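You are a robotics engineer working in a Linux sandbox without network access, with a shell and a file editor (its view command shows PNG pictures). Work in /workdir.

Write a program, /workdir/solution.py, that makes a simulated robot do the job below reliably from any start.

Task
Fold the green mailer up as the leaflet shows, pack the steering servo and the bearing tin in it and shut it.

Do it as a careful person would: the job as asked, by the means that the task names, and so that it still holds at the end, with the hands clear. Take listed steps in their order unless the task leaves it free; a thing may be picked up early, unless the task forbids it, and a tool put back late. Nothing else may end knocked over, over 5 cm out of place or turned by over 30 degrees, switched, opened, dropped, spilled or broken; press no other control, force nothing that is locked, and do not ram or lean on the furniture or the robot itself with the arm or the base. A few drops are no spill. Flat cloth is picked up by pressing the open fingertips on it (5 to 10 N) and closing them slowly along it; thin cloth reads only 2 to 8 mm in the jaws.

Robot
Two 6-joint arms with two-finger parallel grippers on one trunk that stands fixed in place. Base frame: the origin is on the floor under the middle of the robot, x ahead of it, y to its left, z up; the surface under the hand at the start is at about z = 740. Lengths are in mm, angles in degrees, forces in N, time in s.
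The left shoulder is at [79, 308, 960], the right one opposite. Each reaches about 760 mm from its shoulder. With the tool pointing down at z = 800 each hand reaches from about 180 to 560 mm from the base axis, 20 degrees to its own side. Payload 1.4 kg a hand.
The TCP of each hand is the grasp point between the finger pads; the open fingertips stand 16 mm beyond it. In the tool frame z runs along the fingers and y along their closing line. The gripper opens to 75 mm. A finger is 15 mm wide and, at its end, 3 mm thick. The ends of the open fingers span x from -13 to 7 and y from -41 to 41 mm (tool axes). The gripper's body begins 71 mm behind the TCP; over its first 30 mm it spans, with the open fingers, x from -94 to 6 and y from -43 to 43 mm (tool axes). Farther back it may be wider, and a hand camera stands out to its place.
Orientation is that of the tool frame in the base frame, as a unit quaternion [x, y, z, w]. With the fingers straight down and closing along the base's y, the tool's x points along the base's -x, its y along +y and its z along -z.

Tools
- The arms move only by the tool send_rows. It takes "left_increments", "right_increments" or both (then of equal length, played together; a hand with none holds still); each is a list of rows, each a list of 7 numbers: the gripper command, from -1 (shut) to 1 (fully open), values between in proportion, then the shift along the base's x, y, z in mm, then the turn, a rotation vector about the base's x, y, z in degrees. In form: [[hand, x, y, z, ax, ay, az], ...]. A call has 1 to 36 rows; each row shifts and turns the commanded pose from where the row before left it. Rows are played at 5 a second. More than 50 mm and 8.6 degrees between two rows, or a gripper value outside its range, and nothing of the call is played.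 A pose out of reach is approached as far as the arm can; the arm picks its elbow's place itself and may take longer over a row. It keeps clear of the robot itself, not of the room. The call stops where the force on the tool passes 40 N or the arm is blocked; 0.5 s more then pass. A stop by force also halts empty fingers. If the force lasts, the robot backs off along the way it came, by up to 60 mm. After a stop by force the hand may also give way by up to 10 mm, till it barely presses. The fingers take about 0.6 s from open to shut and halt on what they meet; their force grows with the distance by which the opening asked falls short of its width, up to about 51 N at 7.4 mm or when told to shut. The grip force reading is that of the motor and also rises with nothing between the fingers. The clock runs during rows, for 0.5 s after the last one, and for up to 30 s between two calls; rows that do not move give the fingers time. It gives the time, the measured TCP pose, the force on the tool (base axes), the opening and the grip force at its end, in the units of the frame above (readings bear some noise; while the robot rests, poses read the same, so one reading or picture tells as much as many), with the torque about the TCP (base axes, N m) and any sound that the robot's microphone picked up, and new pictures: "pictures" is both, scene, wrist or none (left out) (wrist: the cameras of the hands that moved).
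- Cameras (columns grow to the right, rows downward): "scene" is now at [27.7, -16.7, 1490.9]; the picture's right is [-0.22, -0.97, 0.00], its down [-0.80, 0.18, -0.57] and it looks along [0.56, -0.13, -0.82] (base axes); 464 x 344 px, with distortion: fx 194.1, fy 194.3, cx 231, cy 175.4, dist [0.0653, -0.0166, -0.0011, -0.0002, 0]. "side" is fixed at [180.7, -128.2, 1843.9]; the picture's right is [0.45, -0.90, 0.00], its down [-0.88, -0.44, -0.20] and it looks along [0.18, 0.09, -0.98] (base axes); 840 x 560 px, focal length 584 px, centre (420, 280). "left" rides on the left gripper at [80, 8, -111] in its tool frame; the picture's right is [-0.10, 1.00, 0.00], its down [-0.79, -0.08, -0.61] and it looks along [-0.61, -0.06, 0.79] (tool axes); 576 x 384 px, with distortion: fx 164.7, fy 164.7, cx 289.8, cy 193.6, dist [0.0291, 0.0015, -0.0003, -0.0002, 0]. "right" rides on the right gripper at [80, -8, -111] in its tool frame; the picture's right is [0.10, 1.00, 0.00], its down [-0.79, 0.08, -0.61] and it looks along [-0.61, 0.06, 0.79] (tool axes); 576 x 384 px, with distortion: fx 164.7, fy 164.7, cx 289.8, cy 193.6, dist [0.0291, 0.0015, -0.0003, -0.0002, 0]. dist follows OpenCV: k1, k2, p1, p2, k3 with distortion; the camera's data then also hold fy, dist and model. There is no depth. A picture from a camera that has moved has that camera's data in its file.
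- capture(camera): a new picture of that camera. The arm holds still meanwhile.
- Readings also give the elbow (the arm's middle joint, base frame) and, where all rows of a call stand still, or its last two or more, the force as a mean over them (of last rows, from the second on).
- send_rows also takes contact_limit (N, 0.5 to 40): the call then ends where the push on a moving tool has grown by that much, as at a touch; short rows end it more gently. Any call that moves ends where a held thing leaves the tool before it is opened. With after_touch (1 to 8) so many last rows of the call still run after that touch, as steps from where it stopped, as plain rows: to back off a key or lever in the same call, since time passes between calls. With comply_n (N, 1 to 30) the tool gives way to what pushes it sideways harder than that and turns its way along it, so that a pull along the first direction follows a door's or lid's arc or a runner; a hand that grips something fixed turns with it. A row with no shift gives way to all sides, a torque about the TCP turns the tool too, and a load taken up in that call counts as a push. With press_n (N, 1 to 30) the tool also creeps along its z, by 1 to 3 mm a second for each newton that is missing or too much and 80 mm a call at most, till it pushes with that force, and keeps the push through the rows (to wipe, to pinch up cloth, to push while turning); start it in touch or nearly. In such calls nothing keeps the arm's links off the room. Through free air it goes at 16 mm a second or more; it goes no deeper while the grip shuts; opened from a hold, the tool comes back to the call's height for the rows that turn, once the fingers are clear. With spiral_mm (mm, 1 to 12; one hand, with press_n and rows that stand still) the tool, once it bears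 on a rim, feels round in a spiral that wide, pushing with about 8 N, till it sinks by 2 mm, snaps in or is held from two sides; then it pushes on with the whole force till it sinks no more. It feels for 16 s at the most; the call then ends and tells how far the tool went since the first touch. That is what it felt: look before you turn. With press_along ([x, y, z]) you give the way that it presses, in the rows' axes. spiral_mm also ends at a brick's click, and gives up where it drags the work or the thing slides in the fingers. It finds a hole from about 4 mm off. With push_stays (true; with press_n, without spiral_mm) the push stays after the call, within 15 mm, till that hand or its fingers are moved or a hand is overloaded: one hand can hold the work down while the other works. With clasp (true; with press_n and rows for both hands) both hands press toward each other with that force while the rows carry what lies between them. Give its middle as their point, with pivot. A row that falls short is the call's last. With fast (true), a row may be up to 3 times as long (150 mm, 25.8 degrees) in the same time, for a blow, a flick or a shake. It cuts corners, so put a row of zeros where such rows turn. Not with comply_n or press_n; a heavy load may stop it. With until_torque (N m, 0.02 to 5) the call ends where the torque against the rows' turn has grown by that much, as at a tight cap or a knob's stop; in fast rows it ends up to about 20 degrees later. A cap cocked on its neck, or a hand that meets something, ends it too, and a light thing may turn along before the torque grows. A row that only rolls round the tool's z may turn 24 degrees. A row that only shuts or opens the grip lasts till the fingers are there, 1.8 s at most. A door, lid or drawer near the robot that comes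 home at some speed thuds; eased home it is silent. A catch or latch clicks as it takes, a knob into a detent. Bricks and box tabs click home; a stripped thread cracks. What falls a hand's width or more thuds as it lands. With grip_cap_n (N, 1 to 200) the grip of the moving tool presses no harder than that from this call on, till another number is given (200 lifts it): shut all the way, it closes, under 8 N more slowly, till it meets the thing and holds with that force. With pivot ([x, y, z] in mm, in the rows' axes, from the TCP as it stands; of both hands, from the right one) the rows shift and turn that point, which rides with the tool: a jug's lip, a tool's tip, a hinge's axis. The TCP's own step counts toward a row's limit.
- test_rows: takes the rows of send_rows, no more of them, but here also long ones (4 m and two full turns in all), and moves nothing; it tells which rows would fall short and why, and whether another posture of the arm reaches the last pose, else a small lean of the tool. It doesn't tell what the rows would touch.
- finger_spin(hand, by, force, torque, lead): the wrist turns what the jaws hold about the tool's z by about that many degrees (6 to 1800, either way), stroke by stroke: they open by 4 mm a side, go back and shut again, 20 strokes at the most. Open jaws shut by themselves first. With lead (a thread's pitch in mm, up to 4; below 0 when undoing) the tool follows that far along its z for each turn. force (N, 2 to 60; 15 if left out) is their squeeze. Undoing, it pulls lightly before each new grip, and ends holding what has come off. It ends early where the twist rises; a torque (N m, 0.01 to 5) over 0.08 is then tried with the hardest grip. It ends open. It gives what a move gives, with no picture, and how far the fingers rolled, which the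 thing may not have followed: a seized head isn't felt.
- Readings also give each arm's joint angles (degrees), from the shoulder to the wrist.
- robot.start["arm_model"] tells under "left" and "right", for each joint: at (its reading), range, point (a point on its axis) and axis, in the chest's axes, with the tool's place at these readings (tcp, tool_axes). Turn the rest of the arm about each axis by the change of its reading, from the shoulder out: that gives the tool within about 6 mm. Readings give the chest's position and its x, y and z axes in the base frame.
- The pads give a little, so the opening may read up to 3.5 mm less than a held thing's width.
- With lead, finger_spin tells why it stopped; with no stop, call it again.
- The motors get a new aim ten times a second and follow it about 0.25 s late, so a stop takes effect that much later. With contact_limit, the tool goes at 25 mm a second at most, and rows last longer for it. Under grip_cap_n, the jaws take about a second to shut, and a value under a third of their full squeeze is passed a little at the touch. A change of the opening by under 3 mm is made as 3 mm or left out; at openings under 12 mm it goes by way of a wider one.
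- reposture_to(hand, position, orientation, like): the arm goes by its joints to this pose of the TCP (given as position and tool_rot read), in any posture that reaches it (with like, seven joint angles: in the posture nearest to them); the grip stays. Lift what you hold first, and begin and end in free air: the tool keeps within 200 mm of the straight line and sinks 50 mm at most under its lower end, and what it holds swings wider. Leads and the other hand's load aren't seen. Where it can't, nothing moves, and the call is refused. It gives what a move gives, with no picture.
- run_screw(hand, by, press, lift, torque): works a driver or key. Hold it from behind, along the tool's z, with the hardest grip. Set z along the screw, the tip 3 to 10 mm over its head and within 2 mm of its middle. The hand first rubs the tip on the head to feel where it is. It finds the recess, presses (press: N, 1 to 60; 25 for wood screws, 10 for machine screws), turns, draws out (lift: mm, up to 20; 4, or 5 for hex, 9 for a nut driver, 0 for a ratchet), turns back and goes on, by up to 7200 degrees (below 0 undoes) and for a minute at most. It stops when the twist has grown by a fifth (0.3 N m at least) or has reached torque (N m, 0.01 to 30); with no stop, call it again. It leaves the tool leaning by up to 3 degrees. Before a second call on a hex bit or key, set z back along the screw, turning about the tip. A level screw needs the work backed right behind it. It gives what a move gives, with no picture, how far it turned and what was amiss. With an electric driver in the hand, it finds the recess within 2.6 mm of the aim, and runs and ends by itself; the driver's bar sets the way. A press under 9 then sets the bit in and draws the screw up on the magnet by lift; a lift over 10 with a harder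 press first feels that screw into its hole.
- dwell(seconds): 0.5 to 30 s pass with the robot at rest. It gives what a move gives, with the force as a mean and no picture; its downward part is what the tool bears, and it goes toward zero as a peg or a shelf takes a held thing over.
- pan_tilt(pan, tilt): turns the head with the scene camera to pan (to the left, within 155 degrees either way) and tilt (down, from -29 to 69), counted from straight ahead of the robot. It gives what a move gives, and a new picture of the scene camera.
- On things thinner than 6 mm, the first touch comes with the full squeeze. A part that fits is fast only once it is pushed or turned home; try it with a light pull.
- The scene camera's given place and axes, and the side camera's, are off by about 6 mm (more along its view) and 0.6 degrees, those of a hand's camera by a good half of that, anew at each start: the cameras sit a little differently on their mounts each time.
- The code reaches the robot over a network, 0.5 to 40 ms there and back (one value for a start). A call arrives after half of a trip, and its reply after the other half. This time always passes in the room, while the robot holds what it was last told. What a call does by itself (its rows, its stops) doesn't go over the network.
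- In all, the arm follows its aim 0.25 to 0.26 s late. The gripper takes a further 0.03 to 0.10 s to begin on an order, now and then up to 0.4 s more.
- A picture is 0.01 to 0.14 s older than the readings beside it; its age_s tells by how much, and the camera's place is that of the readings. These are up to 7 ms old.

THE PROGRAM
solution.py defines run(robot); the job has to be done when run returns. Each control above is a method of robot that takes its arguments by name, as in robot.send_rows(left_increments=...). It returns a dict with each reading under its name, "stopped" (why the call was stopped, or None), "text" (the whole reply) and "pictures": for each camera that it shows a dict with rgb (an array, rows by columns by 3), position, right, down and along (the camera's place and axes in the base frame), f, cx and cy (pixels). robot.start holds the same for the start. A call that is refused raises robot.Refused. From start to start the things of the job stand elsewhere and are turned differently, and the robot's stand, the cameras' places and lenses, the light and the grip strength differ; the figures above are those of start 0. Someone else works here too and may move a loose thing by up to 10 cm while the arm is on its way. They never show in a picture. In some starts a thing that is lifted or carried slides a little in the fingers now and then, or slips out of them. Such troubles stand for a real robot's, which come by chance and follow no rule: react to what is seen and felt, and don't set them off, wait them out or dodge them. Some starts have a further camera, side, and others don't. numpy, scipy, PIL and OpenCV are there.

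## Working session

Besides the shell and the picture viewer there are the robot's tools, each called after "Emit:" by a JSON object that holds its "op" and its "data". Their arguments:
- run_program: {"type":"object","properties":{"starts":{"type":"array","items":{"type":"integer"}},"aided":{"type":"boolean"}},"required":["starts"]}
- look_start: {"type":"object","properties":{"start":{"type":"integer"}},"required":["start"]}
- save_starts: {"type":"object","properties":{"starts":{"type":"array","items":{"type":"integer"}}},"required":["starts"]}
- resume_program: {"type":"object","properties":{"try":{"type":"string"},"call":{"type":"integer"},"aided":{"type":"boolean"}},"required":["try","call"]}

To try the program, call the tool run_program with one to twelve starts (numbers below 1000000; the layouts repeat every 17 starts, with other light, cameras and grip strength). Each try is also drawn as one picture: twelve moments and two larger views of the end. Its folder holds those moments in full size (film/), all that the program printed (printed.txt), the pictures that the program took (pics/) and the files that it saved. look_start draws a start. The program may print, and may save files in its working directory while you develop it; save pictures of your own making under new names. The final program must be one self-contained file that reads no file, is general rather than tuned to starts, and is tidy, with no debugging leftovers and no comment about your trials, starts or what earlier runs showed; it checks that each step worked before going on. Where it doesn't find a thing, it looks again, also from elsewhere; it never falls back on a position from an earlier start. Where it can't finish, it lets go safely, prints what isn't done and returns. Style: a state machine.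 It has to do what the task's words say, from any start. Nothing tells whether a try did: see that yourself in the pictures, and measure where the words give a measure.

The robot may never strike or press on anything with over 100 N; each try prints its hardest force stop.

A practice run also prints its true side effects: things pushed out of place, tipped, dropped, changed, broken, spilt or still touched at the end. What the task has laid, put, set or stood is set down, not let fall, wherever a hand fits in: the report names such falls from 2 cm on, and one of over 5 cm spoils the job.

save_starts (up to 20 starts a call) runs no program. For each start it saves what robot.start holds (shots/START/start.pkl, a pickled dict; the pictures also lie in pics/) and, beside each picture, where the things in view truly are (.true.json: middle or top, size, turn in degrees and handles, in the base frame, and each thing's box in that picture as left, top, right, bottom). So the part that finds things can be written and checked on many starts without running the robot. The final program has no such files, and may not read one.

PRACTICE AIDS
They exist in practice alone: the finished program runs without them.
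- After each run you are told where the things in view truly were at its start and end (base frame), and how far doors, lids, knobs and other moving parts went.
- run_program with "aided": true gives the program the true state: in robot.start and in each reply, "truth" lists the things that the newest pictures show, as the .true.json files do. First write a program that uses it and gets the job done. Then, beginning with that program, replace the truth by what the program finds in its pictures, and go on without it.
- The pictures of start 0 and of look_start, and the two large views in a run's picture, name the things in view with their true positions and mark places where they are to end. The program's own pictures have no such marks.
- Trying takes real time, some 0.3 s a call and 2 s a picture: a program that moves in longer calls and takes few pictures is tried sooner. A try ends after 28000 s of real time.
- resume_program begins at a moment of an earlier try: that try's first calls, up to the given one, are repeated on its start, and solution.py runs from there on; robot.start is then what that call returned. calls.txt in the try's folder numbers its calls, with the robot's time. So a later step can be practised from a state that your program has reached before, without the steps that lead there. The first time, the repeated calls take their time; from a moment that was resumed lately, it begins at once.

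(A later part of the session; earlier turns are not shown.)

```bash
cd /workdir && ls && wc -l src/*.py dev/*.py && cat dev/steps.py
```

```text
dev
pics
runs
shots
solution.py
src
start0
tmp
    49 src/a_base.py
   100 src/b_card.py
   107 src/c_arm.py
   184 src/d_sight.py
   182 src/e_rig.py
    58 src/g_job.py
    12 dev/cam.py
    48 dev/dry.py
    21 dev/e1.py
    15 dev/e2.py
    12 dev/e3.py
    24 dev/e4.py
    30 dev/e5.py
    80 dev/fit0.py
    35 dev/geo.py
    55 dev/harness.py
    27 dev/kin.py
     6 dev/lg.py
    82 dev/lib0.py
    68 dev/lib1.py
     9 dev/load.py
     8 dev/mk.py
    61 dev/orient.py
    14 dev/plan.py
    12 dev/replay.py
    24 dev/sheet.py
   288 dev/steps.py
    13 dev/x1.py
    29 dev/x10.py
    31 dev/x11.py
    21 dev/x12.py
    12 dev/x13.py
     4 dev/x14.py
    30 dev/x15.py
     6 dev/x16.py
     4 dev/x17.py
    11 dev/x18.py
     5 dev/x19.py
    26 dev/x2.py
     7 dev/x20.py
     3 dev/x21.py
     7 dev/x22.py
     5 dev/x23.py
    24 dev/x3.py
    22 dev/x4.py
    22 dev/x5.py
    27 dev/x6.py
    30 dev/x7.py
    30 dev/x8.py
    36 dev/x9.py
  2016 total
def roles(job):
    "hand on the lid's side, hand on the front wall's side"
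    return (job.left,job.right) if job.mailer.axes[1,1]>0 else (job.right,job.left)
def tilt(h,ahead,inward,bearing): return posture(h.side,np.tan(np.radians(ahead)),np.tan(np.radians(inward)),bearing)
def stick(h,lean,azimuth,roll=0):
    way=turn(EZ,h.side*azimuth)@vec(0,-h.side,0); z=way*np.sin(np.radians(lean))-EZ*np.cos(np.radians(lean))
    return turn(z,h.side*roll)@frame(z,np.cross(way,EZ)*h.side)
def lay_out(job,goal):
    L,R=job.left,job.right
    for k in range(7):
        m=job.mailer; dy=wrap(goal.yaw-m.yaw); d=goal.origin-m.origin
        if abs(dy)<5 and norm(d[:2])<15: break
        dy=np.clip(dy*1.25,-45,45); g=Mailer(m.origin+d*1.2*vec(1,1,0),m.yaw+dy,m.angles)
        spots={h:(m.origin+turn(EZ,-dy/2)@vec(0,h.side*100,3),posture(h.side,0,.45,75)) for h in(L,R)}
        drag(job,spots,g,12); rep(job,'drag'); cheat(job)
        if DRY: job.mailer=Mailer(m.origin+d*vec(1,1,0),m.yaw+dy/1.25)
def pinch_up(job,h,top=40,d=5,H=15,D=22,P=5):
    rig=job.rig; m=job.mailer; X=-35*np.sign(m.axes[0,0]); axis=-m.axes[:,0]
    def pose(a,gap=0):
        A=m.to_world([X,-54+np.interp(a,[12,25],[d,2]),2.5]); B=on(job,'front',X,-113-gap,0,front=a); z=np.cross(axis,unit(B-A)); z*=-np.sign(z[2])
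        return (A+B)/2,frame(z,X*m.axes[:,0]),(A-B)/2
    p,tool,la=pose(0,6); w=59+d+6
    goto(job,h,p+8*EZ,tool,w,high=40,back=20)
    rig.move({h:[Way(p,rows=2),Way(push=load(-7*EZ,.3*la)),Way(rows=1)]})
    p,tool,la=pose(0)
    rig.move({h:[Way(p,tool,w-12,rows=4),Way(rows=2),Way(push=load(-D*EZ,.8*la)+load(P*m.axes[:,1]),rows=4)]},grip_cap_n=5); w0=h.width
    ws=[Way(opening=45,rows=1),Way(rows=3)]
    for a in np.arange(2,top+1,4):
        p,tool,la=pose(a); f=np.interp(a,[0,17,25,35],[0,6,5,2.5]); n=turn(axis,a)@EZ
        ws.append(Way(p,tool,push=load(-(D+f)*EZ,la)+load(f*n+P*m.axes[:,1],-la),rows=1))
    rig.move({h:ws},grip_cap_n=H); rep(job,'pinched from %.1f'%w0,h)
    rig.move({h:[Way(opening=72,push=np.zeros(3),rows=4),Way(p+60*EZ)]},grip_cap_n=200); m.angles['front']=.5*(top-8); rep(job,'off',h)
def fold_front(job):
    rig=job.rig; A,B=roles(job); m=job.mailer; X=40*np.sign(m.axes[0,0])
    press_down(job,{A:(m.to_world([0,40,3]),tilt(A,10,35,30))},15)
    tool=tilt(B,0,40,0)
    goto(job,B,m.to_world([X,-125,6]),tool,0,high=100)
    rig.move({B:[Way(m.to_world([X,-98,4]),rows=4),Way(rows=1)]}); rep(job,'under',B)
    for As in (np.arange(15,91,5),np.arange(95,149,4.1)):
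        rig.move({B:arc(job,'front','front',X,-100,tool,As)+[Way(rows=2)]}); m.angles['front']=As[-1]; rep(job,'a%.0f'%As[-1],B)
    rig.wait(20); rep(job,'held',B)
    rig.move({B:arc(job,'front','front',X,-100,tool,np.arange(140,59,-8),gain=0)+[Way(m.to_world([X,-110,90]))]}); m.angles['front']=87; rep(job,'off',B)
    lift_off(job,A)
def grip_front(job,h,x,depth=18,ahead=0,cap=25):
    rig=job.rig; m=job.mailer; rot,_=m.placements()['front']
    along=m.axes[:,0]*np.sign(m.axes[:,0]@(m.origin-vec(79,308*h.side,0)))
    tool=frame(-EZ*np.cos(np.radians(ahead))+along*np.sin(np.radians(ahead)),-along)
    p=on(job,'front',x,-113+depth,1.5)
    goto(job,h,p-(depth+12)*tool[:,2],tool,40,back=25)
    rig.move({h:[Way(p,rows=4),Way(opening=0,rows=2),Way(rows=4)]},grip_cap_n=cap); rep(job,'grip',h)
    return p,tool
def crack_back(job,top=72):
    rig=job.rig; A,B=roles(job); m=job.mailer; sg=np.sign(m.axes[0,0])
    press_down(job,{A:(m.to_world([0,88,3]),stick(A,48,8))},18)
    p,t0=grip_front(job,B,-24*sg,depth=26,cap=200); P,axis=crease_of(m,'back')
    def way(a,f):
        q=P+turn(-axis,a)@(p-P); return Way(q,turn(-axis,.42*a)@t0,push=f*unit(np.cross(-axis,q-P)),rows=1)
    rig.move({B:[way(a,np.interp(a,[0,16,28],[0,3.5,1.2])) for a in np.arange(2,41,2.5)]+[Way(rows=2)]}); rep(job,'lifted',B,A)
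    rig.wait(5)
    rig.move({B:[way(a,0) for a in np.linspace(36,20,5)]+[Way(opening=30,rows=3)]}); q,t=B.aimed()
    tool=stick(A,55,25); hold=m.to_world([15*sg,22,3]); th=tilt(B,5,15,0)
    rig.move({B:[eased(B,q+45*EZ-15*m.axes[:,1],t)],A:[Way(push=np.zeros(3),rows=4),Way(m.to_world([0,110,70])),Way(m.to_world([-15*sg,285,70]),tool)]}); rep(job,'free',B)
    rig.move({B:[Way(hold+100*EZ,th,0),Way(hold+30*EZ),Way(hold,rows=6),Way(push=-15*EZ),Way(rows=1)],A:[Way(m.to_world([-15*sg,290,10]))]}); m.angles['back']=10; rep(job,'pressed',B,A)
    rig.settle([A]); rig.move({A:[Way(m.to_world([-15*sg,285,5])),Way(m.to_world([10*sg,238,5]),rows=5),Way(rows=1)]}); rep(job,'under',A)
    tl=lambda a: stick(A,np.interp(a,[25,70],[55,55]),np.interp(a,[25,70],[25,15]))
    rig.move({A:arc(job,'back','tuck',10*sg,232,tl,np.arange(9,top+1,3))+[Way(rows=2)]}); rep(job,'raised',A)
    rig.wait(10)
    rig.move({A:arc(job,'back','tuck',10*sg,232,tl,np.arange(top-5,26,-5),gain=0)+[Way(m.to_world([-15*sg,280,100]))]}); m.angles['back']=38; rep(job,'off',A)
    lift_off(job,B,height=100); job.park(B)
def turn_box(job,h,goal,x):
    rig=job.rig; m=job.mailer
    p,t=grip_front(job,h,x,ahead=8); own=m.to_own(p); n=int(max(abs(wrap(goal.yaw-m.yaw))/4,norm(goal.origin-m.origin)/12))+2
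    ws=[]
    for s in np.linspace(0,1,n)[1:]:
        k=Mailer(m.origin+s*(goal.origin-m.origin)*vec(1,1,0),m.yaw+s*wrap(goal.yaw-m.yaw),m.angles); ws.append(expect(Way(k.to_world(own),k.axes@m.axes.T@t,rows=1),k))
    rig.move({h:ws+[Way(rows=2)]}); job.mailer=k; rep(job,'turned',h)
    q,t=h.aimed(); rig.move({h:[Way(opening=25,rows=3),Way(q-45*t[:,2])]},grip_cap_n=200)
def fold_back(job,A,B,top=150):
    rig=job.rig; m=job.mailer; a0=m.angles['back']
    press_down(job,{B:(m.to_world([-B.side*112,-25,3]),stick(B,50,5))},21)
    def ways(As,gain=1,gap=0):
        ws=[]
        for a in As:
            w=arc(job,'back','lid',-A.side*np.interp(a,[65,100],[100,50]),172,stick(A,60,np.interp(a,[40,90],[5,-3]),np.interp(a,[80,140],[-10,-45])),[a],gain,gap)[0]
            down=-m.copy(back=a).placements()['back'][0][:,1]
            ws.append(expect(w._replace(push=w.push+.5*norm(w.push)*down),m.copy(back=a)))
        return ws
    ws=ways([a0-10],0,4)
    rig.move({A:[Way(vec(330,300*A.side,880),ws[0].tool,0),Way(ws[0].tip+vec(0,60*A.side,15)),Way(ws[0].tip,rows=4)]}); rep(job,'under',A)
    for As in (np.arange(a0-6,71,4),np.linspace(74,110,10),np.linspace(114,top,10)):
        rig.move({A:ways(As)+[Way(rows=2)]}); m.angles['back']=As[-1]; rep(job,'a%.0f'%As[-1],A)
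    rig.wait(20); rep(job,'held',A)
    ws=ways(np.arange(top-6,69,-6),0)
    rig.move({A:ws+[Way(ws[-1].tip+vec(0,70*A.side,10))]}); m.angles['back']=85; rep(job,'off',A)
    lift_off(job,B,height=50)
def slant(job,h,out,back,roll):
    z=unit([h.side*np.tan(np.radians(out)),np.tan(np.radians(back)),-1]); x=turn(EZ,-h.side*roll)@-EY
    return job.mailer.axes@frame(z,x-(x@z)/(1-z[2])*(z-EZ))
def sd(h): return 'L' if h.side>0 else 'R'
def hold_base(job,B,force=15,x=20):
    press_down(job,{B:(job.mailer.to_world([-B.side*x,10,3]),slant(job,B,35,12,88))},force)
def fold_ear(job,A,wall,top=138):
    rig=job.rig; m=job.mailer; name=wall+'_ear'+sd(A); s=-A.side; e=1 if wall=='back' else -1
    tl=lambda a: slant(job,A,np.interp(a,[30,90],[28,36]),np.interp(a,[20,90,135],[-20,5,17] if e>0 else [22,0,-12]),-78)
    ways=lambda As,gain=1,gap=0: arc(job,name,name,s*125,e*72,tl,As,gain,gap)
    w=ways([0],0,9)[0]
    return ways,w,name
def ears(job,A,B,top=138):
    rig=job.rig; m=job.mailer; s=-A.side
    hold_base(job,B)
    for wall,e in(('back',1),('front',-1)):
        ways,w,name=fold_ear(job,A,wall)
        out=m.axes[:,0]*s*45
        if wall=='back': goto(job,A,w.tip+out,w.tool,0,high=60,back=10)
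        else: rig.move({A:[Way(w.tip+out+10*EZ,w.tool),Way(w.tip+out)]})
        rig.move({A:[Way(w.tip,rows=4),Way(rows=1)]}); rep(job,'at',A)
        for As in(np.arange(0,91,6),np.linspace(96,top,8)):
            rig.move({A:ways(As)+[Way(rows=2)]}); m.angles[name]=As[-1]; rep(job,name+'%.0f'%As[-1],A)
        rig.wait(12)
        ws=ways(np.arange(top-8,59,-10),0)
        rig.move({A:ws+[Way(ws[-1].tip+out*1.3+10*EZ)]}); m.angles[name]=78; rep(job,'off',A)
    back_off(job,B,120)
def crack_side(job,A,B,top=47):
    rig=job.rig; m=job.mailer; s=-A.side; name='outer'+sd(A)
    press_down(job,{A:(m.to_world([s*128,-10,3]),slant(job,A,46,35,-15))},19)
    t0=slant(job,B,30,5,90); p=on(job,'front',-s*42,-113+20,1.5,front=86); P,axis=crease_of(m,name)
    goto(job,B,p-36*t0[:,2],t0,40,back=25)
    rig.move({B:[Way(p,rows=4),Way(opening=0,rows=2),Way(rows=4)]}); rep(job,'grip',B)
    def way(a,f):
        q=P+turn(-axis,a)@(p-P); return expect(Way(q,turn(-axis,.8*a)@t0,push=f*unit(np.cross(-axis,q-P)),rows=1),Tipped(m,name,a))
    rig.move({B:[way(a,np.interp(a,[0,16,28],[0,2.5,1])) for a in np.arange(2,top+1,2.5)]+[Way(rows=2)]}); rep(job,'lifted',B,A)
    rig.wait(10)
    rig.move({B:[way(a,0) for a in np.linspace(top-4,20,5)]})
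    rig.move({A:[Way(push=np.zeros(3),rows=4),Way(m.to_world([s*160,-25,45]),rows=3),Way(m.to_world([s*240,-25,110]))]})
    rig.move({B:[way(a,0) for a in np.linspace(16,0,5)]+[Way(p+5*m.axes[:,1],rows=2),Way(opening=30,rows=3)]}); q,t=B.aimed()
    rig.move({B:[Way(q-45*t[:,2])]}); m.angles[name]=14; rep(job,'free',B,A)
def right_back(job,A):
    rig=job.rig; m=job.mailer; s=-A.side; tool=slant(job,A,55,-5,-10); name='wing'+sd(A); a0=m.angles['back']
    ways=lambda As,gain=1,gap=0: arc(job,'back',name,s*103,168,tool,As,gain,gap)
    w=ways([min(a0,72)-4],0,3)[0]; out=s*m.axes[:,0]*55
    rig.move({A:[Way(w.tip+out+vec(-40,0,30),tool,0),Way(w.tip+out),Way(w.tip,rows=4)]+ways(np.arange(72,101,4),.3)+[Way(rows=2)]}); rep(job,'pushed',A)
    ws=ways(np.arange(96,71,-4),0); rig.move({A:ws+[Way(ws[-1].tip+out)]}); m.angles['back']=84; rep(job,'off',A)
def roll_side(job,A,B,first=False):
    rig=job.rig; m=job.mailer; s=-A.side; o,t,i=[k+sd(A) for k in('outer','top','inner')]; out=s*m.axes[:,0]
    hold_base(job,B,10,30)
    if first: right_back(job,A)
    def way(a,gain=1):
        k=m.copy(**{o:min(a,91),t:np.clip(a-91,0,90),i:max(a-181,0)}); rot,shift=k.placements()[i]; n=rot[:,2]; c=rot@vec(s*197,-8,0)+shift
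        tool=slant(job,A,np.interp(a,[30,90,165,200,240],[50,42,38,15,0]),np.interp(a,[25,70],[8,30]),np.interp(a,[90,200],[-10,0]))
        y=tool[:,1]*np.sign(tool[:,1]@out); pad=c-n*(6*abs(tool[:,0]@n)+max(0,-3*y@n)); pad[2]=max(pad[2]-np.interp(a,[215,240,255],[0,4,0]),TABLE+6+stand_off(tool,EZ))
        wide=np.interp(a,[45,95],[0,72]); room=(92.2+np.interp(a,[180,215,245,270],[14,8,6,0])-s*m.to_own(pad)[0])/(y@out)
        w=wide if a<150 else np.clip(room,0,72)
        f=np.interp(a,[10,90,112,125,180,200,215,240],[.3,1,3.5,1.8,2.5,4,2.5,0])
        return expect(Way(pad+y*w/2,tool,w,push=gain*f*n*(1 if a<181 else EZ),rows=1),k)
    a0=m.angles[o]; w=way(a0-7)
    goto(job,A,w.tip+45*out,w.tool,0,high=70,back=10); rig.move({A:[Way(w.tip,rows=5),Way(rows=1)]}); rep(job,'under',A)
    for As in(np.linspace(a0-3,90,22),np.linspace(95,135,9),np.linspace(140,165,6),np.linspace(169,200,9),np.linspace(206,240,7),np.linspace(246,270,5)):
        ws=[way(a) for a in As]; rig.move({A:ws+[Way(rows=2)]}); m.angles.update(EXPECT[id(ws[-1])][1].angles); rep(job,'a%.0f'%As[-1],A)
        if As[-1]==165: back_off(job,B,170)
    rig.move({A:[Way(opening=0,rows=3),Way(rows=3)]}); rep(job,'pinched',A)
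    q,tool=A.aimed(); rig.move({A:[Way(q,opening=20,rows=2),Way(q-18*out,opening=70,rows=4)]}); rep(job,'opened',A)
    rig.move({A:[Way(q-18*out+75*EZ-15*m.axes[:,1])]}); rep(job,'off',A)
def back_off(job,h,by):
    p,t=h.aimed(); job.rig.move({h:[Way(push=np.zeros(3),rows=3),Way(p+6*EZ,rows=1),Way(p+6*EZ-by*t[:,2])]})
class Tipped(Mailer):
    def __init__(s,m,name,a): Mailer.__init__(s,m.origin,m.yaw,{**m.angles,name:a}); s.name=name
    def placements(s):
        p=Mailer.placements(s); R0,t0=Mailer(s.origin,s.yaw).placements()[s.name]; R1,t1=p[s.name]; D=R0@R1.T; d=t0-D@t1
        return {k:(D@R,D@t+d) for k,(R,t) in p.items()}
def side_wall(job,A,B,top=47):
    rig=job.rig; m=job.mailer; s=-A.side; o,t,i=[k+sd(A) for k in('outer','top','inner')]; out=s*m.axes[:,0]
    press_down(job,{A:(m.to_world([s*128,-10,3]),slant(job,A,50,36,-27))},12)
    t0=slant(job,B,30,6,90); p=on(job,'front',-s*47,-113+20,1.5); P,axis=crease_of(m,o)
    goto(job,B,p-36*t0[:,2],t0,40,back=25)
    q=on(job,'front',-s*47,-113+20,1.5,front=88)
    rig.move({B:[Way(p,rows=4),Way(q,opening=0,rows=3),Way(rows=3)]}); m.angles['front']=88; p=q; rep(job,'grip',B)
    def way(a,f):
        q=P+turn(-axis,a)@(p-P); return expect(Way(q,turn(-axis,.8*a)@t0,push=f*unit(np.cross(-axis,q-P)),rows=1),Tipped(m,o,a))
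    rig.move({B:[way(a,np.interp(a,[0,16,28],[0,3,2])) for a in np.arange(2,top+1,2.5)]+[Way(rows=2)]}); rep(job,'lifted',B,A)
    rig.wait(6)
    rig.move({B:[way(a,0) for a in np.linspace(top-4,24,5)]})
    rig.move({A:[Way(push=np.zeros(3),rows=4),Way(m.to_world([s*130,-14,28]),rows=3),Way(rows=1),Way(m.to_world([s*165,-30,60]),rows=3),Way(m.to_world([s*220,-10,110]))]})
    rig.move({B:[way(a,0) for a in np.linspace(20,0,6)]+[Way(push=-8*EZ),Way(rows=1)]}); m.angles[o]=14; rep(job,'down',B); assert DRY or rig.robot.truth['green mailer']['tilt']<5
    if not DRY:
        cheat(job); m=job.mailer; out=s*m.axes[:,0]
    tool=slant(job,A,55,-5,-10); name='wing'+sd(A)
    ways=lambda As,gain=1,gap=0: arc(job,'back',name,s*103,168,tool,As,gain,gap)
    w=ways([min(m.angles['back'],76)-6],0,3)[0]
    if m.angles['back']<82:
        rig.move({A:[Way(w.tip+60*out,tool,0),Way(w.tip,rows=4)]+ways(np.arange(72,93,4),.3)+[Way(rows=2)]}); rep(job,'pushed',A)
        ws=ways(np.arange(88,75,-4),0); rig.move({A:ws+[Way(ws[-1].tip+70*out)]}); m.angles['back']=86; rep(job,'off',A)
    def way(a,gain=1):
        k=m.copy(**{o:min(a,91),t:np.clip(a-91,0,90),i:max(a-181,0)}); rot,shift=k.placements()[i]; n=rot[:,2]; c=rot@vec(s*197,-8,0)+shift
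        tool=slant(job,A,np.interp(a,[30,90,165,200,240],[50,42,35,15,0]),np.interp(a,[25,70],[8,30]),np.interp(a,[90,200],[-10,0]))
        y=tool[:,1]*np.sign(tool[:,1]@out); pad=c-n*(6*abs(tool[:,0]@n)+max(0,-3*y@n)); pad[2]=max(pad[2]-np.interp(a,[215,240,255],[0,4,0]),TABLE+6+stand_off(tool,EZ))
        wide=np.interp(a,[45,95],[0,72]); room=(92.2+np.interp(a,[180,215,245,270],[14,8,6,0])-s*m.to_own(pad)[0])/(y@out)
        w=wide if a<150 else np.clip(room,0,72)
        f=np.interp(a,[10,90,112,125,180,200,215,240],[.3,1,3.5,1.8,2.5,4,2.5,0])
        return expect(Way(pad+y*w/2,tool,w,push=gain*f*n*(1 if a<181 else EZ),rows=1),k)
    a0=m.angles[o]; w=way(a0-7)
    rig.move({A:[Way(w.tip+50*out+70*EZ,w.tool),Way(w.tip+45*out+4*EZ),Way(w.tip+38*out,rows=2)]}); rig.move({A:[Way(w.tip,rows=5),Way(rows=1)]}); rep(job,'under',A)
    for As in(np.linspace(a0-3,90,22),np.linspace(95,165,15),np.linspace(169,200,9),np.linspace(206,245,8)):
        ws=[way(a) for a in As]; soft(job,{A:ws+[Way(rows=2)]}); m.angles.update(EXPECT[id(ws[-1])][1].angles); rep(job,'a%.0f'%As[-1],A)
def locked(job,A):
    t=job.rig.robot.true_mailer().angles if not DRY else {}; return DRY or (t['top'+sd(A)]>80 and t['inner'+sd(A)]>80)
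def click(job,A,B):
    rig=job.rig; m=job.mailer; s=-A.side; out=s*m.axes[:,0]; tool=slant(job,A,0,30,0)
    def at(w,z): return Way(m.to_world([s*(92.2-w/2),-8,z]),tool,w,push=np.zeros(3),rows=2)
    soft(job,{A:[at(28,22),at(20,18),at(10,18)._replace(opening=0),Way(rows=2)]},grip_cap_n=200)
    soft(job,{A:[at(10,18)._replace(opening=0),Way(rows=3)]}); rep(job,'shut',A)
    for i,cap in enumerate((10,6,4,2.5,1.5)):
        soft(job,{A:[at(10,17-i)._replace(opening=0,push=-cap*EZ,rows=2),Way(rows=3)]},grip_cap_n=cap)
        if DRY or 'heard' in rig.robot.log[-1]['r']: break
    else: raise Trouble('no click')
    rep(job,'cap%.1f'%cap,A)
    soft(job,{A:[at(10,22)._replace(opening=0)]})
    soft(job,{A:[at(10,24)._replace(opening=35),Way(rows=2)]}); q,t=A.aimed()
    rig.move({A:[Way(q+62*EZ-15*m.axes[:,1]),Way(q+110*out+80*EZ-15*m.axes[:,1],slant(job,A,15,15,0))]},grip_cap_n=200); rep(job,'off',A)
    q,t=B.aimed(); rig.move({B:[Way(push=np.zeros(3),rows=2),Way(opening=25,rows=3),Way(q-45*t[:,2])]})
def soft(job,paths,**o):
    try: job.rig.move(paths,**o)
    except Trouble as e:
        print('  soft',str(e)[:70])
        if 'left the tool' not in str(e): raise
        job.rig.move({h:[Way(rows=1)] for h in paths})
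def corner(k,name,x,y,tool,gap,widest=60,force=0):
    "one finger on the flap's outer face, the other behind the lid"
    pl=k.placements(); rot,shift=pl[name]; n=rot[:,2]; c=rot@vec(x,y,0)+shift; lr,ls=pl['lid']; ln=lr[:,2]
    yb=-tool[:,1]*np.sign(tool[:,1]@ln); pad=c-n*(6*abs(tool[:,0]@n)+max(0,-3*yb@n))
    w=min(widest,((pad-ls)@ln+gap+6*abs(tool[:,0]@ln))/-(yb@ln))
    return expect(Way(pad+yb*w/2,tool,w,push=force*n,rows=1),k)
def fold_wing(job,A,B,top=151):
    rig=job.rig; m=job.mailer; s=-A.side; name='wing'+sd(A); out=s*m.axes[:,0]
    press_down(job,{B:(m.to_world([0,-8,3]),slant(job,B,30,10,90))},15)
    def way(a,gain=1):
        return corner(m.copy(**{name:a}),name,s*115,174,slant(job,A,58,0,90),np.interp(a,[0,85,110,130],[45,20,10,0]),force=gain*np.interp(a,[0,15,30,110,130],[0,4,2,3,0]))
    w=way(-14,0)
    rig.move({A:[Way(w.tip+70*out+vec(-60,0,30),w.tool,w.opening),Way(w.tip+50*out),Way(w.tip,rows=4),Way(rows=1)]}); rep(job,'at',A)
    for As in(np.arange(-8,41,4),np.arange(46,107,6),np.linspace(111,top,9)):
        soft(job,{A:[way(a) for a in As]+[Way(rows=2)]}); m.angles[name]=As[-1]; rep(job,name+'%.0f'%As[-1],A)
    rig.wait(15)
    ws=[way(a,0) for a in np.arange(top-8,69,-12)]
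    soft(job,{A:ws+[Way(ws[-1].tip+70*out+10*EZ)]}); m.angles[name]=90; rep(job,'off',A)
    p,t=B.aimed(); rig.move({B:[Way(push=np.zeros(3),rows=3),Way(p+vec(-25,0,75)),Way(p+vec(-70,150*B.side,110))]})
LEAN=53;LAG=9
def shut(job,A,B,twist=68,fold=122,down=68):
    rig=job.rig; m=job.mailer; s=-A.side; out=s*m.axes[:,0]; X=m.axes[:,0]; t0=slant(job,A,LEAN,0,90); b0=m.angles['lid']
    tb=slant(job,B,22,6,90); pb=on(job,'front',-s*45,-113+20,1.5)
    goto(job,B,pb-36*tb[:,2],tb,25,back=25); rig.move({B:[Way(pb,rows=4),Way(opening=0,rows=2),Way(push=-8*EZ),Way(rows=2)]}); rep(job,'hold',B)
    def held(lid,phi,push=0):
        k=m.copy(lid=lid,tuck=phi); rot,shift=k.placements()['tuck']
        return expect(Way(rot@vec(s*50,249,1.5)+shift,turn(X,k.angles['back']-90+lid+.95*phi)@t0,push=-push*EZ,rows=1),k)
    w=held(b0,0)
    rig.move({A:[Way(w.tip+80*out+vec(-40,0,35),w.tool,40),Way(w.tip-40*w.tool[:,2]),Way(w.tip,rows=4),Way(opening=0,rows=2),Way(rows=3)]}); rep(job,'grip',A)
    soft(job,{A:[held(b0+np.interp(a,[0,15,40],[0,3,0]),a,np.interp(a,[0,8],[0,3])) for a in np.arange(4,twist+1,4)]+[Way(rows=2)]}); rep(job,'twisted',A)
    rig.wait(6)
    ws=[held(b0,a) for a in np.linspace(twist-8,36,4)]; w=ws[-1]
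    soft(job,{A:ws+[Way(opening=25,rows=2),Way(w.tip-45*w.tool[:,2])]}); m.angles["tuck"]=33; rep(job,'off',A)
    def way(lid,a,gain=1,dn=0):
        k=m.copy(lid=lid,tuck=a); w=corner(k,'tuck',s*45,250,turn(X,lid-np.interp(a,[60,120],[0,22])-LAG*lid/68)@t0,np.interp(a,[40,85,110],[25,10,0]),force=gain*np.interp(a,[30,50,95,115],[0,2,3.5,0]))
        return expect(w._replace(push=w.push-dn*EZ),k)
    w=way(b0,18,0)
    rig.move({A:[Way(w.tip+50*out+20*EZ,w.tool,w.opening),Way(w.tip,rows=5),Way(rows=1)]}); rep(job,'at',A)
    for As in(np.arange(24,81,6),np.linspace(85,fold,9)):
        soft(job,{A:[way(b0,a,dn=np.interp(a,[100,fold],[0,4])) for a in As]+[Way(rows=2)]}); m.angles['tuck']=As[-1]; rep(job,'tuck%.0f'%As[-1],A)
    q,t=B.aimed(); rig.move({B:[Way(push=np.zeros(3),rows=2),Way(opening=16,rows=3),Way(q-35*t[:,2]),Way(q-35*t[:,2]-130*out+10*EZ)]})
    for Bs in(np.linspace(b0+3,36,10),np.linspace(40,down,9)):
        ws=[]
        for b in Bs:
            w=way(b,fold,dn=np.interp(b,[25,50],[6,1])); k=EXPECT[id(w)][1]; ws.append(expect(w._replace(push=w.push+np.interp(b,[3,16,28],[0,2.8,1])*k.placements()['lid'][0][:,2]),k))
        soft(job,{A:ws+[Way(rows=2)]}); m.angles['lid']=b; rep(job,'lid%.0f'%b,A)
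    tb=slant(job,B,50,0,90); ws=arc(job,'lid','lid',-s*35,180,tb,[down-8,down-4,down])
    rig.move({B:[Way(ws[0].tip-60*out+50*EZ,tb,0),Way(ws[0].tip,rows=4)]+ws+[Way(rows=1)]}); rep(job,'on',B)
    p,t=A.aimed(); soft(job,{A:[Way(opening=A.opening+12,push=np.zeros(3),rows=3),Way(p+45*out-10*t[:,2],opening=A.opening+16,rows=5),Way(p+110*out-10*t[:,2]+20*EZ,turn(X,-15)@t)]}); m.angles['tuck']=100; rep(job,'out',A)
    rig.move({B:arc(job,'lid','lid',-s*35,180,tb,np.arange(down+2,91,3),gain=2)+[Way(push=-10*EZ),Way(rows=2)]}); m.angles['lid']=90; rep(job,'pressed',B)
    rig.wait(15); lift_off(job,B); rep(job,'shut',B)
def pack(job,h,name,width):
    rig=job.rig; m=job.mailer; s=-h.side
    t=rig.robot.truth[name] if not DRY else dict(centre=[440,330*h.side,750],yaw=-169)
    p=vec(*t['centre'][:2],TABLE+4)+vec(-7,4,0); rolls=[wrap(-h.side*t['yaw']+k-40)+40 for k in(0,180)] if 'servo' in name else [60]
    tool=posture(h.side,0,0,min(rolls,key=lambda r:abs(r-40)))
    goto(job,h,p+30*EZ,tool,70,high=90,back=10)
    rig.move({h:[Way(p,rows=4),Way(rows=1),Way(opening=0,rows=2),Way(rows=5)]},grip_cap_n=20); rep(job,'got',h)
    tp=slant(job,h,3,7,90); q=m.to_world([s*32,3,7])
    rig.move({h:[Way(p+90*EZ),Way(m.to_world([s*90,-110,100]),tp),Way(m.to_world([s*32,-15,95])),Way(q+60*EZ),Way(q+15*EZ),Way(rows=1)]}); rig.settle([h]); rep(job,'over',h)
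    rig.move({h:[Way(q,rows=4),Way(push=-4*EZ),Way(rows=1)]}); rep(job,'down',h)
    soft(job,{h:[Way(opening=width+8,push=np.zeros(3),rows=2),Way(rows=2)]}); rig.move({h:[Way(q+30*EZ),Way(q+45*EZ,opening=20),Way(m.to_world([s*32,-25,90])),Way(m.to_world([s*90,-110,100]))]},grip_cap_n=200); rep(job,'off',h)
    if not DRY: t=rig.robot.truth[name]; print(name,m.to_own(t['centre']),t['yaw'],t.get('tilt'))
```

```bash
cd /workdir && cat dev/lib1.py dev/harness.py dev/mk.py dev/dry.py dev/x23.py
```

```text
DRY=False; EXPECT={}
def expect(w,m): EXPECT[id(w)]=(w,m); return w
def lean(self, hand, ahead, inward, bearing):
    return turn(EZ, self.mailer.yaw + 90) @ posture(hand.side, np.tan(np.radians(ahead)), np.tan(np.radians(inward)), bearing)
def press_down(self, spots, force, opening=0):
    rig = self.rig
    rig.move({h: [eased(h,vec(*h.aimed()[0][:2],max(h.aimed()[0][2],p[2]+85)),h.aimed()[1]),eased(h,p + 85 * EZ, tool)._replace(opening=opening)] for h, (p, tool) in spots.items()}, pace=45)
    rig.move({h: [Way(p + 8 * EZ, tool, rows=5), Way(rows=1)] for h, (p, tool) in spots.items()})
    rig.settle(list(spots), 2.5)
    rig.move({h: [Way(p, rows=2), Way(push=-force * EZ), Way(rows=1)] for h, (p, tool) in spots.items()})
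def lift_off(self, *hands, height=80):
    self.rig.move({h: [Way(push=np.zeros(3), rows=4), Way(h.aimed()[0] + 10 * EZ, rows=2), Way(h.aimed()[0] + height * EZ)] for h in hands})
def drag(self, spots, goal, force=9):
    m = self.mailer
    press_down(self, spots, force)
    rows = int(max(norm(goal.origin - m.origin) / 10, abs(goal.yaw - m.yaw) / 4)) + 2
    poses = [Mailer(m.origin + s * (goal.origin - m.origin), m.yaw + s * (goal.yaw - m.yaw)) for s in np.linspace(0, 1, rows)]
    paths = {}
    for h, (p, tool) in spots.items():
        line = [pose.to_world(m.to_own(p)) for pose in poses]
        paths[h] = [Way(b, push=force * (0.55 * unit(b - a) - EZ), rows=1) for a, b in zip(line, line[1:])]
        paths[h].insert(0, Way(push=paths[h][0].push, rows=2))
    self.rig.move(paths)
    lift_off(self, *spots)
    self.mailer = Mailer(goal.origin, goal.yaw, m.angles)
def refit(self, hands, creases=(), tag=''):
    views=[self.rig.look(h) for h in hands]
    old=self.mailer; self.mailer=m=track(old,views,creases); t=self.rig.robot.true_mailer()
    print('  fit',tag,'moved',fmt(m.origin-old.origin),'%.1f'%(m.yaw-old.yaw),'err',fmt(m.origin-t.origin),'%.1f'%(m.yaw-t.yaw),' '.join('%s %.0f>%.1f(%.1f)'%(c,old.angles[c],m.angles[c],t.angles[c]) for c in creases))
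def on(self, panel, x, y, z=0, **angles):
    rot, shift = self.mailer.copy(**angles).placements()[panel]
    return rot @ vec(x, y, z) + shift
def cheat(job):
    tap=job.rig.robot; tap.capture(camera='scene'); t=tap.true_mailer(); job.mailer=Mailer(t.origin+vec(-7,4,.4),t.yaw,t.angles)
def finger(tool,d,opening):
    "shift from the trailing finger's pad to TIP"
    return tool[:,1]*np.sign(tool[:,1]@d)*opening/2
def crease_of(m,name):
    rot,shift=m.placements()[PANELS[name][0]]; return rot@vec(*PANELS[name][1],CARD/2)+shift, rot@PANELS[name][2]
LENGTH=dict(front=175,back=175,lid=158,tuck=149,outer=109,top=102,inner=102,front_ear=54,back_ear=54,wing=94)
def resist(name,a):
    return LENGTH[name.rstrip('RL')]*1.3*np.radians(.45*a+4)
def stand_off(tool,n):
    return 6*abs(tool[:,0]@n)+3*abs(tool[:,1]@n)
def arc(job,crease,panel,x,y,tool,angles,gain=1,gap=0):
    m=job.mailer; P,axis=crease_of(m,crease); ws=[]
    for a in angles:
        rot,shift=m.copy(**{crease:a}).placements()[panel]; c=rot@vec(x,y,0)+shift; n=rot[:,2]
        t=tool(a) if callable(tool) else tool
        r=np.cross(c-P,n)@axis; tip=c-n*(stand_off(t,n)+gap); tip[2]=max(tip[2],TABLE+1+stand_off(t,EZ))
        ws.append(expect(Way(tip,t,push=gain*n*resist(crease,a)/r,rows=1),m.copy(**{crease:a})))
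    return ws
def rep(job,t,*hands):
    tap=job.rig.robot; m=job.mailer; out=''
    for h in hands:
        tap.capture(camera=h.hand); tip,tool=h.now()
        out+=' %s%s e%s r%s F%s w%.0f'%(h.hand[0].upper(),fmt(m.to_own(tip)),fmt((tip-h.aimed()[0])@m.axes),fmt(to_rotvec(tool@h.aimed()[1].T)@m.axes),fmt(h.force@m.axes),h.width)
    if not hands: tap.capture(camera='scene')
    print(tap.n,t,out,'|',tap.ang())
def eased(h,tip,tool):
    out=unit((tip-h.points[0])*vec(1,1,0))
    for a in range(0,45,4):
        t=turn(np.cross(out,EZ),a)@tool
        if h.reaches([Way(tip,t)],7): return Way(tip,t)
    return Way(tip,tool)
def goto(job,h,tip,tool,opening,high=100,back=40):
    p0,t0=h.aimed(); q=tip-back*tool[:,2]; z=max(TABLE+high,q[2])
    job.rig.move({h:[eased(h,vec(*p0[:2],max(z,p0[2])),t0),eased(h,vec(*q[:2],z),tool)._replace(opening=opening),Way(q,tool),Way(tip,rows=4),Way(rows=1)]},pace=40); job.rig.settle([h])
# ---- dev harness
import pickle,base64,zlib,traceback,time as _time
np.set_printoptions(precision=1,suppress=True,linewidth=170)
def fmt(v): return '('+','.join('%.0f'%x for x in v)+')'
def short(n): return ''.join({'right':'R','left':'L','wall':'','lid':'lid','flap':''}.get(w,w) for w in n[13:].split())
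class Tap:
    def __init__(s,robot):
        s.r=robot; s.start=robot.start; s.Refused=robot.Refused; s.n=0; s.log=[]; s.truth={}; s.tag=''; s.eat(robot.start,'start')
    def eat(s,r,name):
        for x in r.get('truth') or []: s.truth[x['name']]=x
        for p in r.get('pictures',{}).values(): pass
        s.log.append(dict(n=s.n,tag=s.tag,name=name,r=r))
    def __getattr__(s,name):
        if name.startswith('__'): raise AttributeError(name)
        def f(**k):
            r=getattr(s.r,name)(**k); s.n+=1; s.eat(r,name); [print('   sound',s.n,k,v) for k,v in r.items() if k!='text' and ('sound' in k or 'hear' in k or 'click' in k+str(v)[:200])]; return r
        return f
    def ang(s):
        m=s.truth.get('green mailer')
        last=s.__dict__.setdefault('last',{}); ch={n:t['now'] for n,t in s.truth.items() if 'now' in t and abs(t['now']-last.get(n,0))>1.5}; last.update(ch)
        return ' '.join('%s=%.0f'%(short(n),v) for n,v in ch.items())+(' M%s %.0f t%.0f'%(fmt(m['centre']),m['yaw'],m['tilt']) if m else '')
    def true_mailer(s):
        m=s.truth['green mailer']; o=Mailer([*m['centre'][:2],740],m['yaw'])
        for n,t in s.truth.items():
            if 'now' in t:
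                w=n[13:].replace('wall top','top').replace(' wall','').replace('lid wing','wing').replace(' flap','').split()
                k='_'.join(w[1:])+w[0][0].upper() if w[0] in('left','right') else w[0]
                o.angles[k]=t['now']
        return o
def checkpoint(job,name):
    tap=job.rig.robot; job.rig.robot=None
    pickle.dump(pickle.dumps((tap.n,tap.truth,job)),open('ck_%03d_%s.pkl'%(tap.n,name),'wb')); job.rig.robot=tap
class _U(pickle.Unpickler):
    def find_class(s,mod,name): return globals()[name] if name in('Job','Rig','Hand','Mailer','View','Way','Thing') else super().find_class(mod,name)
def show(job,tag='',cams=(),hands=None):
    tap=job.rig.robot; tap.tag=tag; m=job.mailer; out=''
    for c in cams: tap.capture(camera=c)
    for h in hands or job.rig.hands.values():
        tip=h.now()[0]
        if m.to_own(tip)[2]<190 and norm(m.to_own(tip)[:2])<300: out+=' %s%s e%s F%s w%.0f'%(h.hand[0].upper(),fmt(m.to_own(tip)),fmt((tip-h.aimed()[0])@m.axes),fmt(h.force@m.axes),h.width)
    print(tap.n,tag,out,'|',tap.ang() if cams else '')
def run(robot):
    import io,sys,types
    tap=Tap(robot)
    try:
        mod=types.ModuleType('sol'); sys.modules['sol']=mod
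        for c in (Job,Rig,Hand,Mailer,View,Way)+((Thing,) if 'Thing' in globals() else ()): c.__module__='sol'; setattr(mod,c.__name__,c)
        if RES:
            tap.n,tap.truth,job=_U(io.BytesIO(zlib.decompress(base64.b64decode(RES)))).load(); job.rig.robot=tap; tap.log[0]['n']=tap.n
        if RES:
            for h in job.rig.hands.values(): h.push=np.pad(h.push,(0,6-len(h.push)))
        else: job=Job(tap)
        experiment(job)
    except Exception: traceback.print_exc(file=sys.stdout)
    finally: pickle.dump(tap.log,open('log.pkl','wb'))
"""mk.py exp.py [run checkpoint-call]: builds solution.py from src + harness + experiment"""
import sys,glob,pickle,base64,zlib
pre='RES=None\n'
if len(sys.argv)>2:
    f=glob.glob('/workdir/runs/%s*/ck_%03d_*'%(sys.argv[2].zfill(3),int(sys.argv[3])))[0]; print(f)
    pre='RES=%r\n'%base64.b64encode(zlib.compress(pickle.load(open(f,'rb'))))
src=''.join(open(f).read() for f in sorted(glob.glob('/workdir/src/*.py')) if 'z_run' not in f)
open('/workdir/solution.py','w').write(src+pre+open('/workdir/dev/harness.py').read()+open('/workdir/dev/lib1.py').read()+open('/workdir/dev/steps.py').read()+open('/workdir/dev/'+sys.argv[1]).read())
"""dry.py [-v]: runs solution.py's experiment without the robot, printing tight clearances for each move"""
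import sys,io,traceback
exec(compile(open('/workdir/solution.py').read(),'solution.py','exec')); exec(open('/workdir/dev/geo.py').read())
DRY=True
class Fake:
    n=0; truth={}; log=[{}]
    def __getattr__(s,k): return lambda **a: {}
def where():
    st=[f for f in traceback.extract_stack() if f.filename=='solution.py']; return '>'.join(f.name for f in st[1:][-3:])+':%d'%st[-1].lineno
def dry_move(self,paths,pace=30,swing=7,**o):
    tr={};ms=None
    for h,ways in paths.items():
        tr[h]=h.trace(ways,pace,swing)
        if any(id(w) in EXPECT for w in ways):
            ms=[];cur=JOB.mailer
            for i,w in enumerate(ways):
                cur=EXPECT.get(id(w),(0,cur))[1]; ms+=[cur]*(len(h.trace(ways[:i+1],pace,swing)[0])-len(ms))
    n=max(len(t[0]) for t in tr.values()); worst={}
    def note(k,v,i):
        if v<worst.get(k,(1e9,))[0]: worst[k]=(v,i)
    for i in range(n):
        m=JOB.mailer if ms is None else ms[min(i,len(ms)-1)]; cl={}
        for h in self.hands.values():
            q,op,pu=[a[min(i,len(a)-1)] for a in tr[h]] if h in tr else (h.aim,h.opening,h.push)
            tip,tool=[a[0] for a in h.pose(q[None])]
            qc=q+(SOFTNESS+FLEX)*h.torques(q[None],pu[None])[0]; tc,Rc=[a[0] for a in h.chain(qc[None])[:2]]
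            cl[h]=cloud(h,tc,Rc,op); s=h.hand[0].upper()
            if h in tr:
                rm=np.minimum(qc-h.limits[:,0],h.limits[:,1]-qc); note(s+'.J%d'%(rm.argmin()+1),rm.min(),i); note(s+'.body',body_gap(cl[h]),i)
            c=cloud(h,tip,tool,op); hh=np.r_[hand_pts(tip,tool,op)[1],np.full(11,300)]
            note(s+'.table',((c[0][:,2]-c[1]-740)[hh>25]).min(),i)
            for nm,(R_,t) in m.placements().items():
                if all(abs(m.angles[k])<1 for k in lineage(nm)): continue
                d=poly_dist((c[0]-t)@R_,PANELS[nm][3])-c[1]; note(s+'.'+nm,d[hh>25].min(),i); note(s+'.tip-'+nm,d[hh<=25].min(),i)
        note('pair',pair_gap(*cl.values()),i)
    for h,t in tr.items(): h.aim,h.opening,h.push=t[0][-1],t[1][-1],t[2][-1]; h.motors=h.aim+FLEX*h.torques(h.aim[None],h.push[None])[0]; h.heading=np.zeros(6)
    lim=lambda k: 45 if k=='pair' else 25 if 'body' in k else 5 if '.J' in k else (3 if '-v' in sys.argv else -1) if 'tip' in k else 8
    bad=['%s %.0f@%d'%(k,v,i) for k,(v,i) in worst.items() if v<lim(k)]
    if bad: print('  ',where(),'n%d'%n,'; '.join(bad))
Rig.move=dry_move; Rig.settle=Rig.wait=lambda *a,**k:None
checkpoint=cheat=refit=show=lambda *a,**k:None
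def rep(job,t,*h):
    if '-q' not in sys.argv: print(t)
import types; mod=types.ModuleType('sol'); sys.modules['sol']=mod
_,_,JOB=_U(io.BytesIO(zlib.decompress(base64.b64decode(RES)))).load(); JOB.rig.robot=Fake()
for h in JOB.rig.hands.values(): h.push=np.pad(h.push,(0,6-len(h.push)))
try: experiment(JOB)
except Trouble as e: print('TROUBLE',e,[ (f.name,f.lineno) for f in traceback.extract_tb(e.__traceback__)][1:-2])
def experiment(job):
    L,R=job.left,job.right
    pack(job,L,'steering servo',32); job.park(L); cheat(job)
    pack(job,R,'bearing tin',47); job.park(R); cheat(job); checkpoint(job,'packed')
    shut(job,R,L); job.park(L,R); cheat(job); checkpoint(job,'shut'); rep(job,'end')
```

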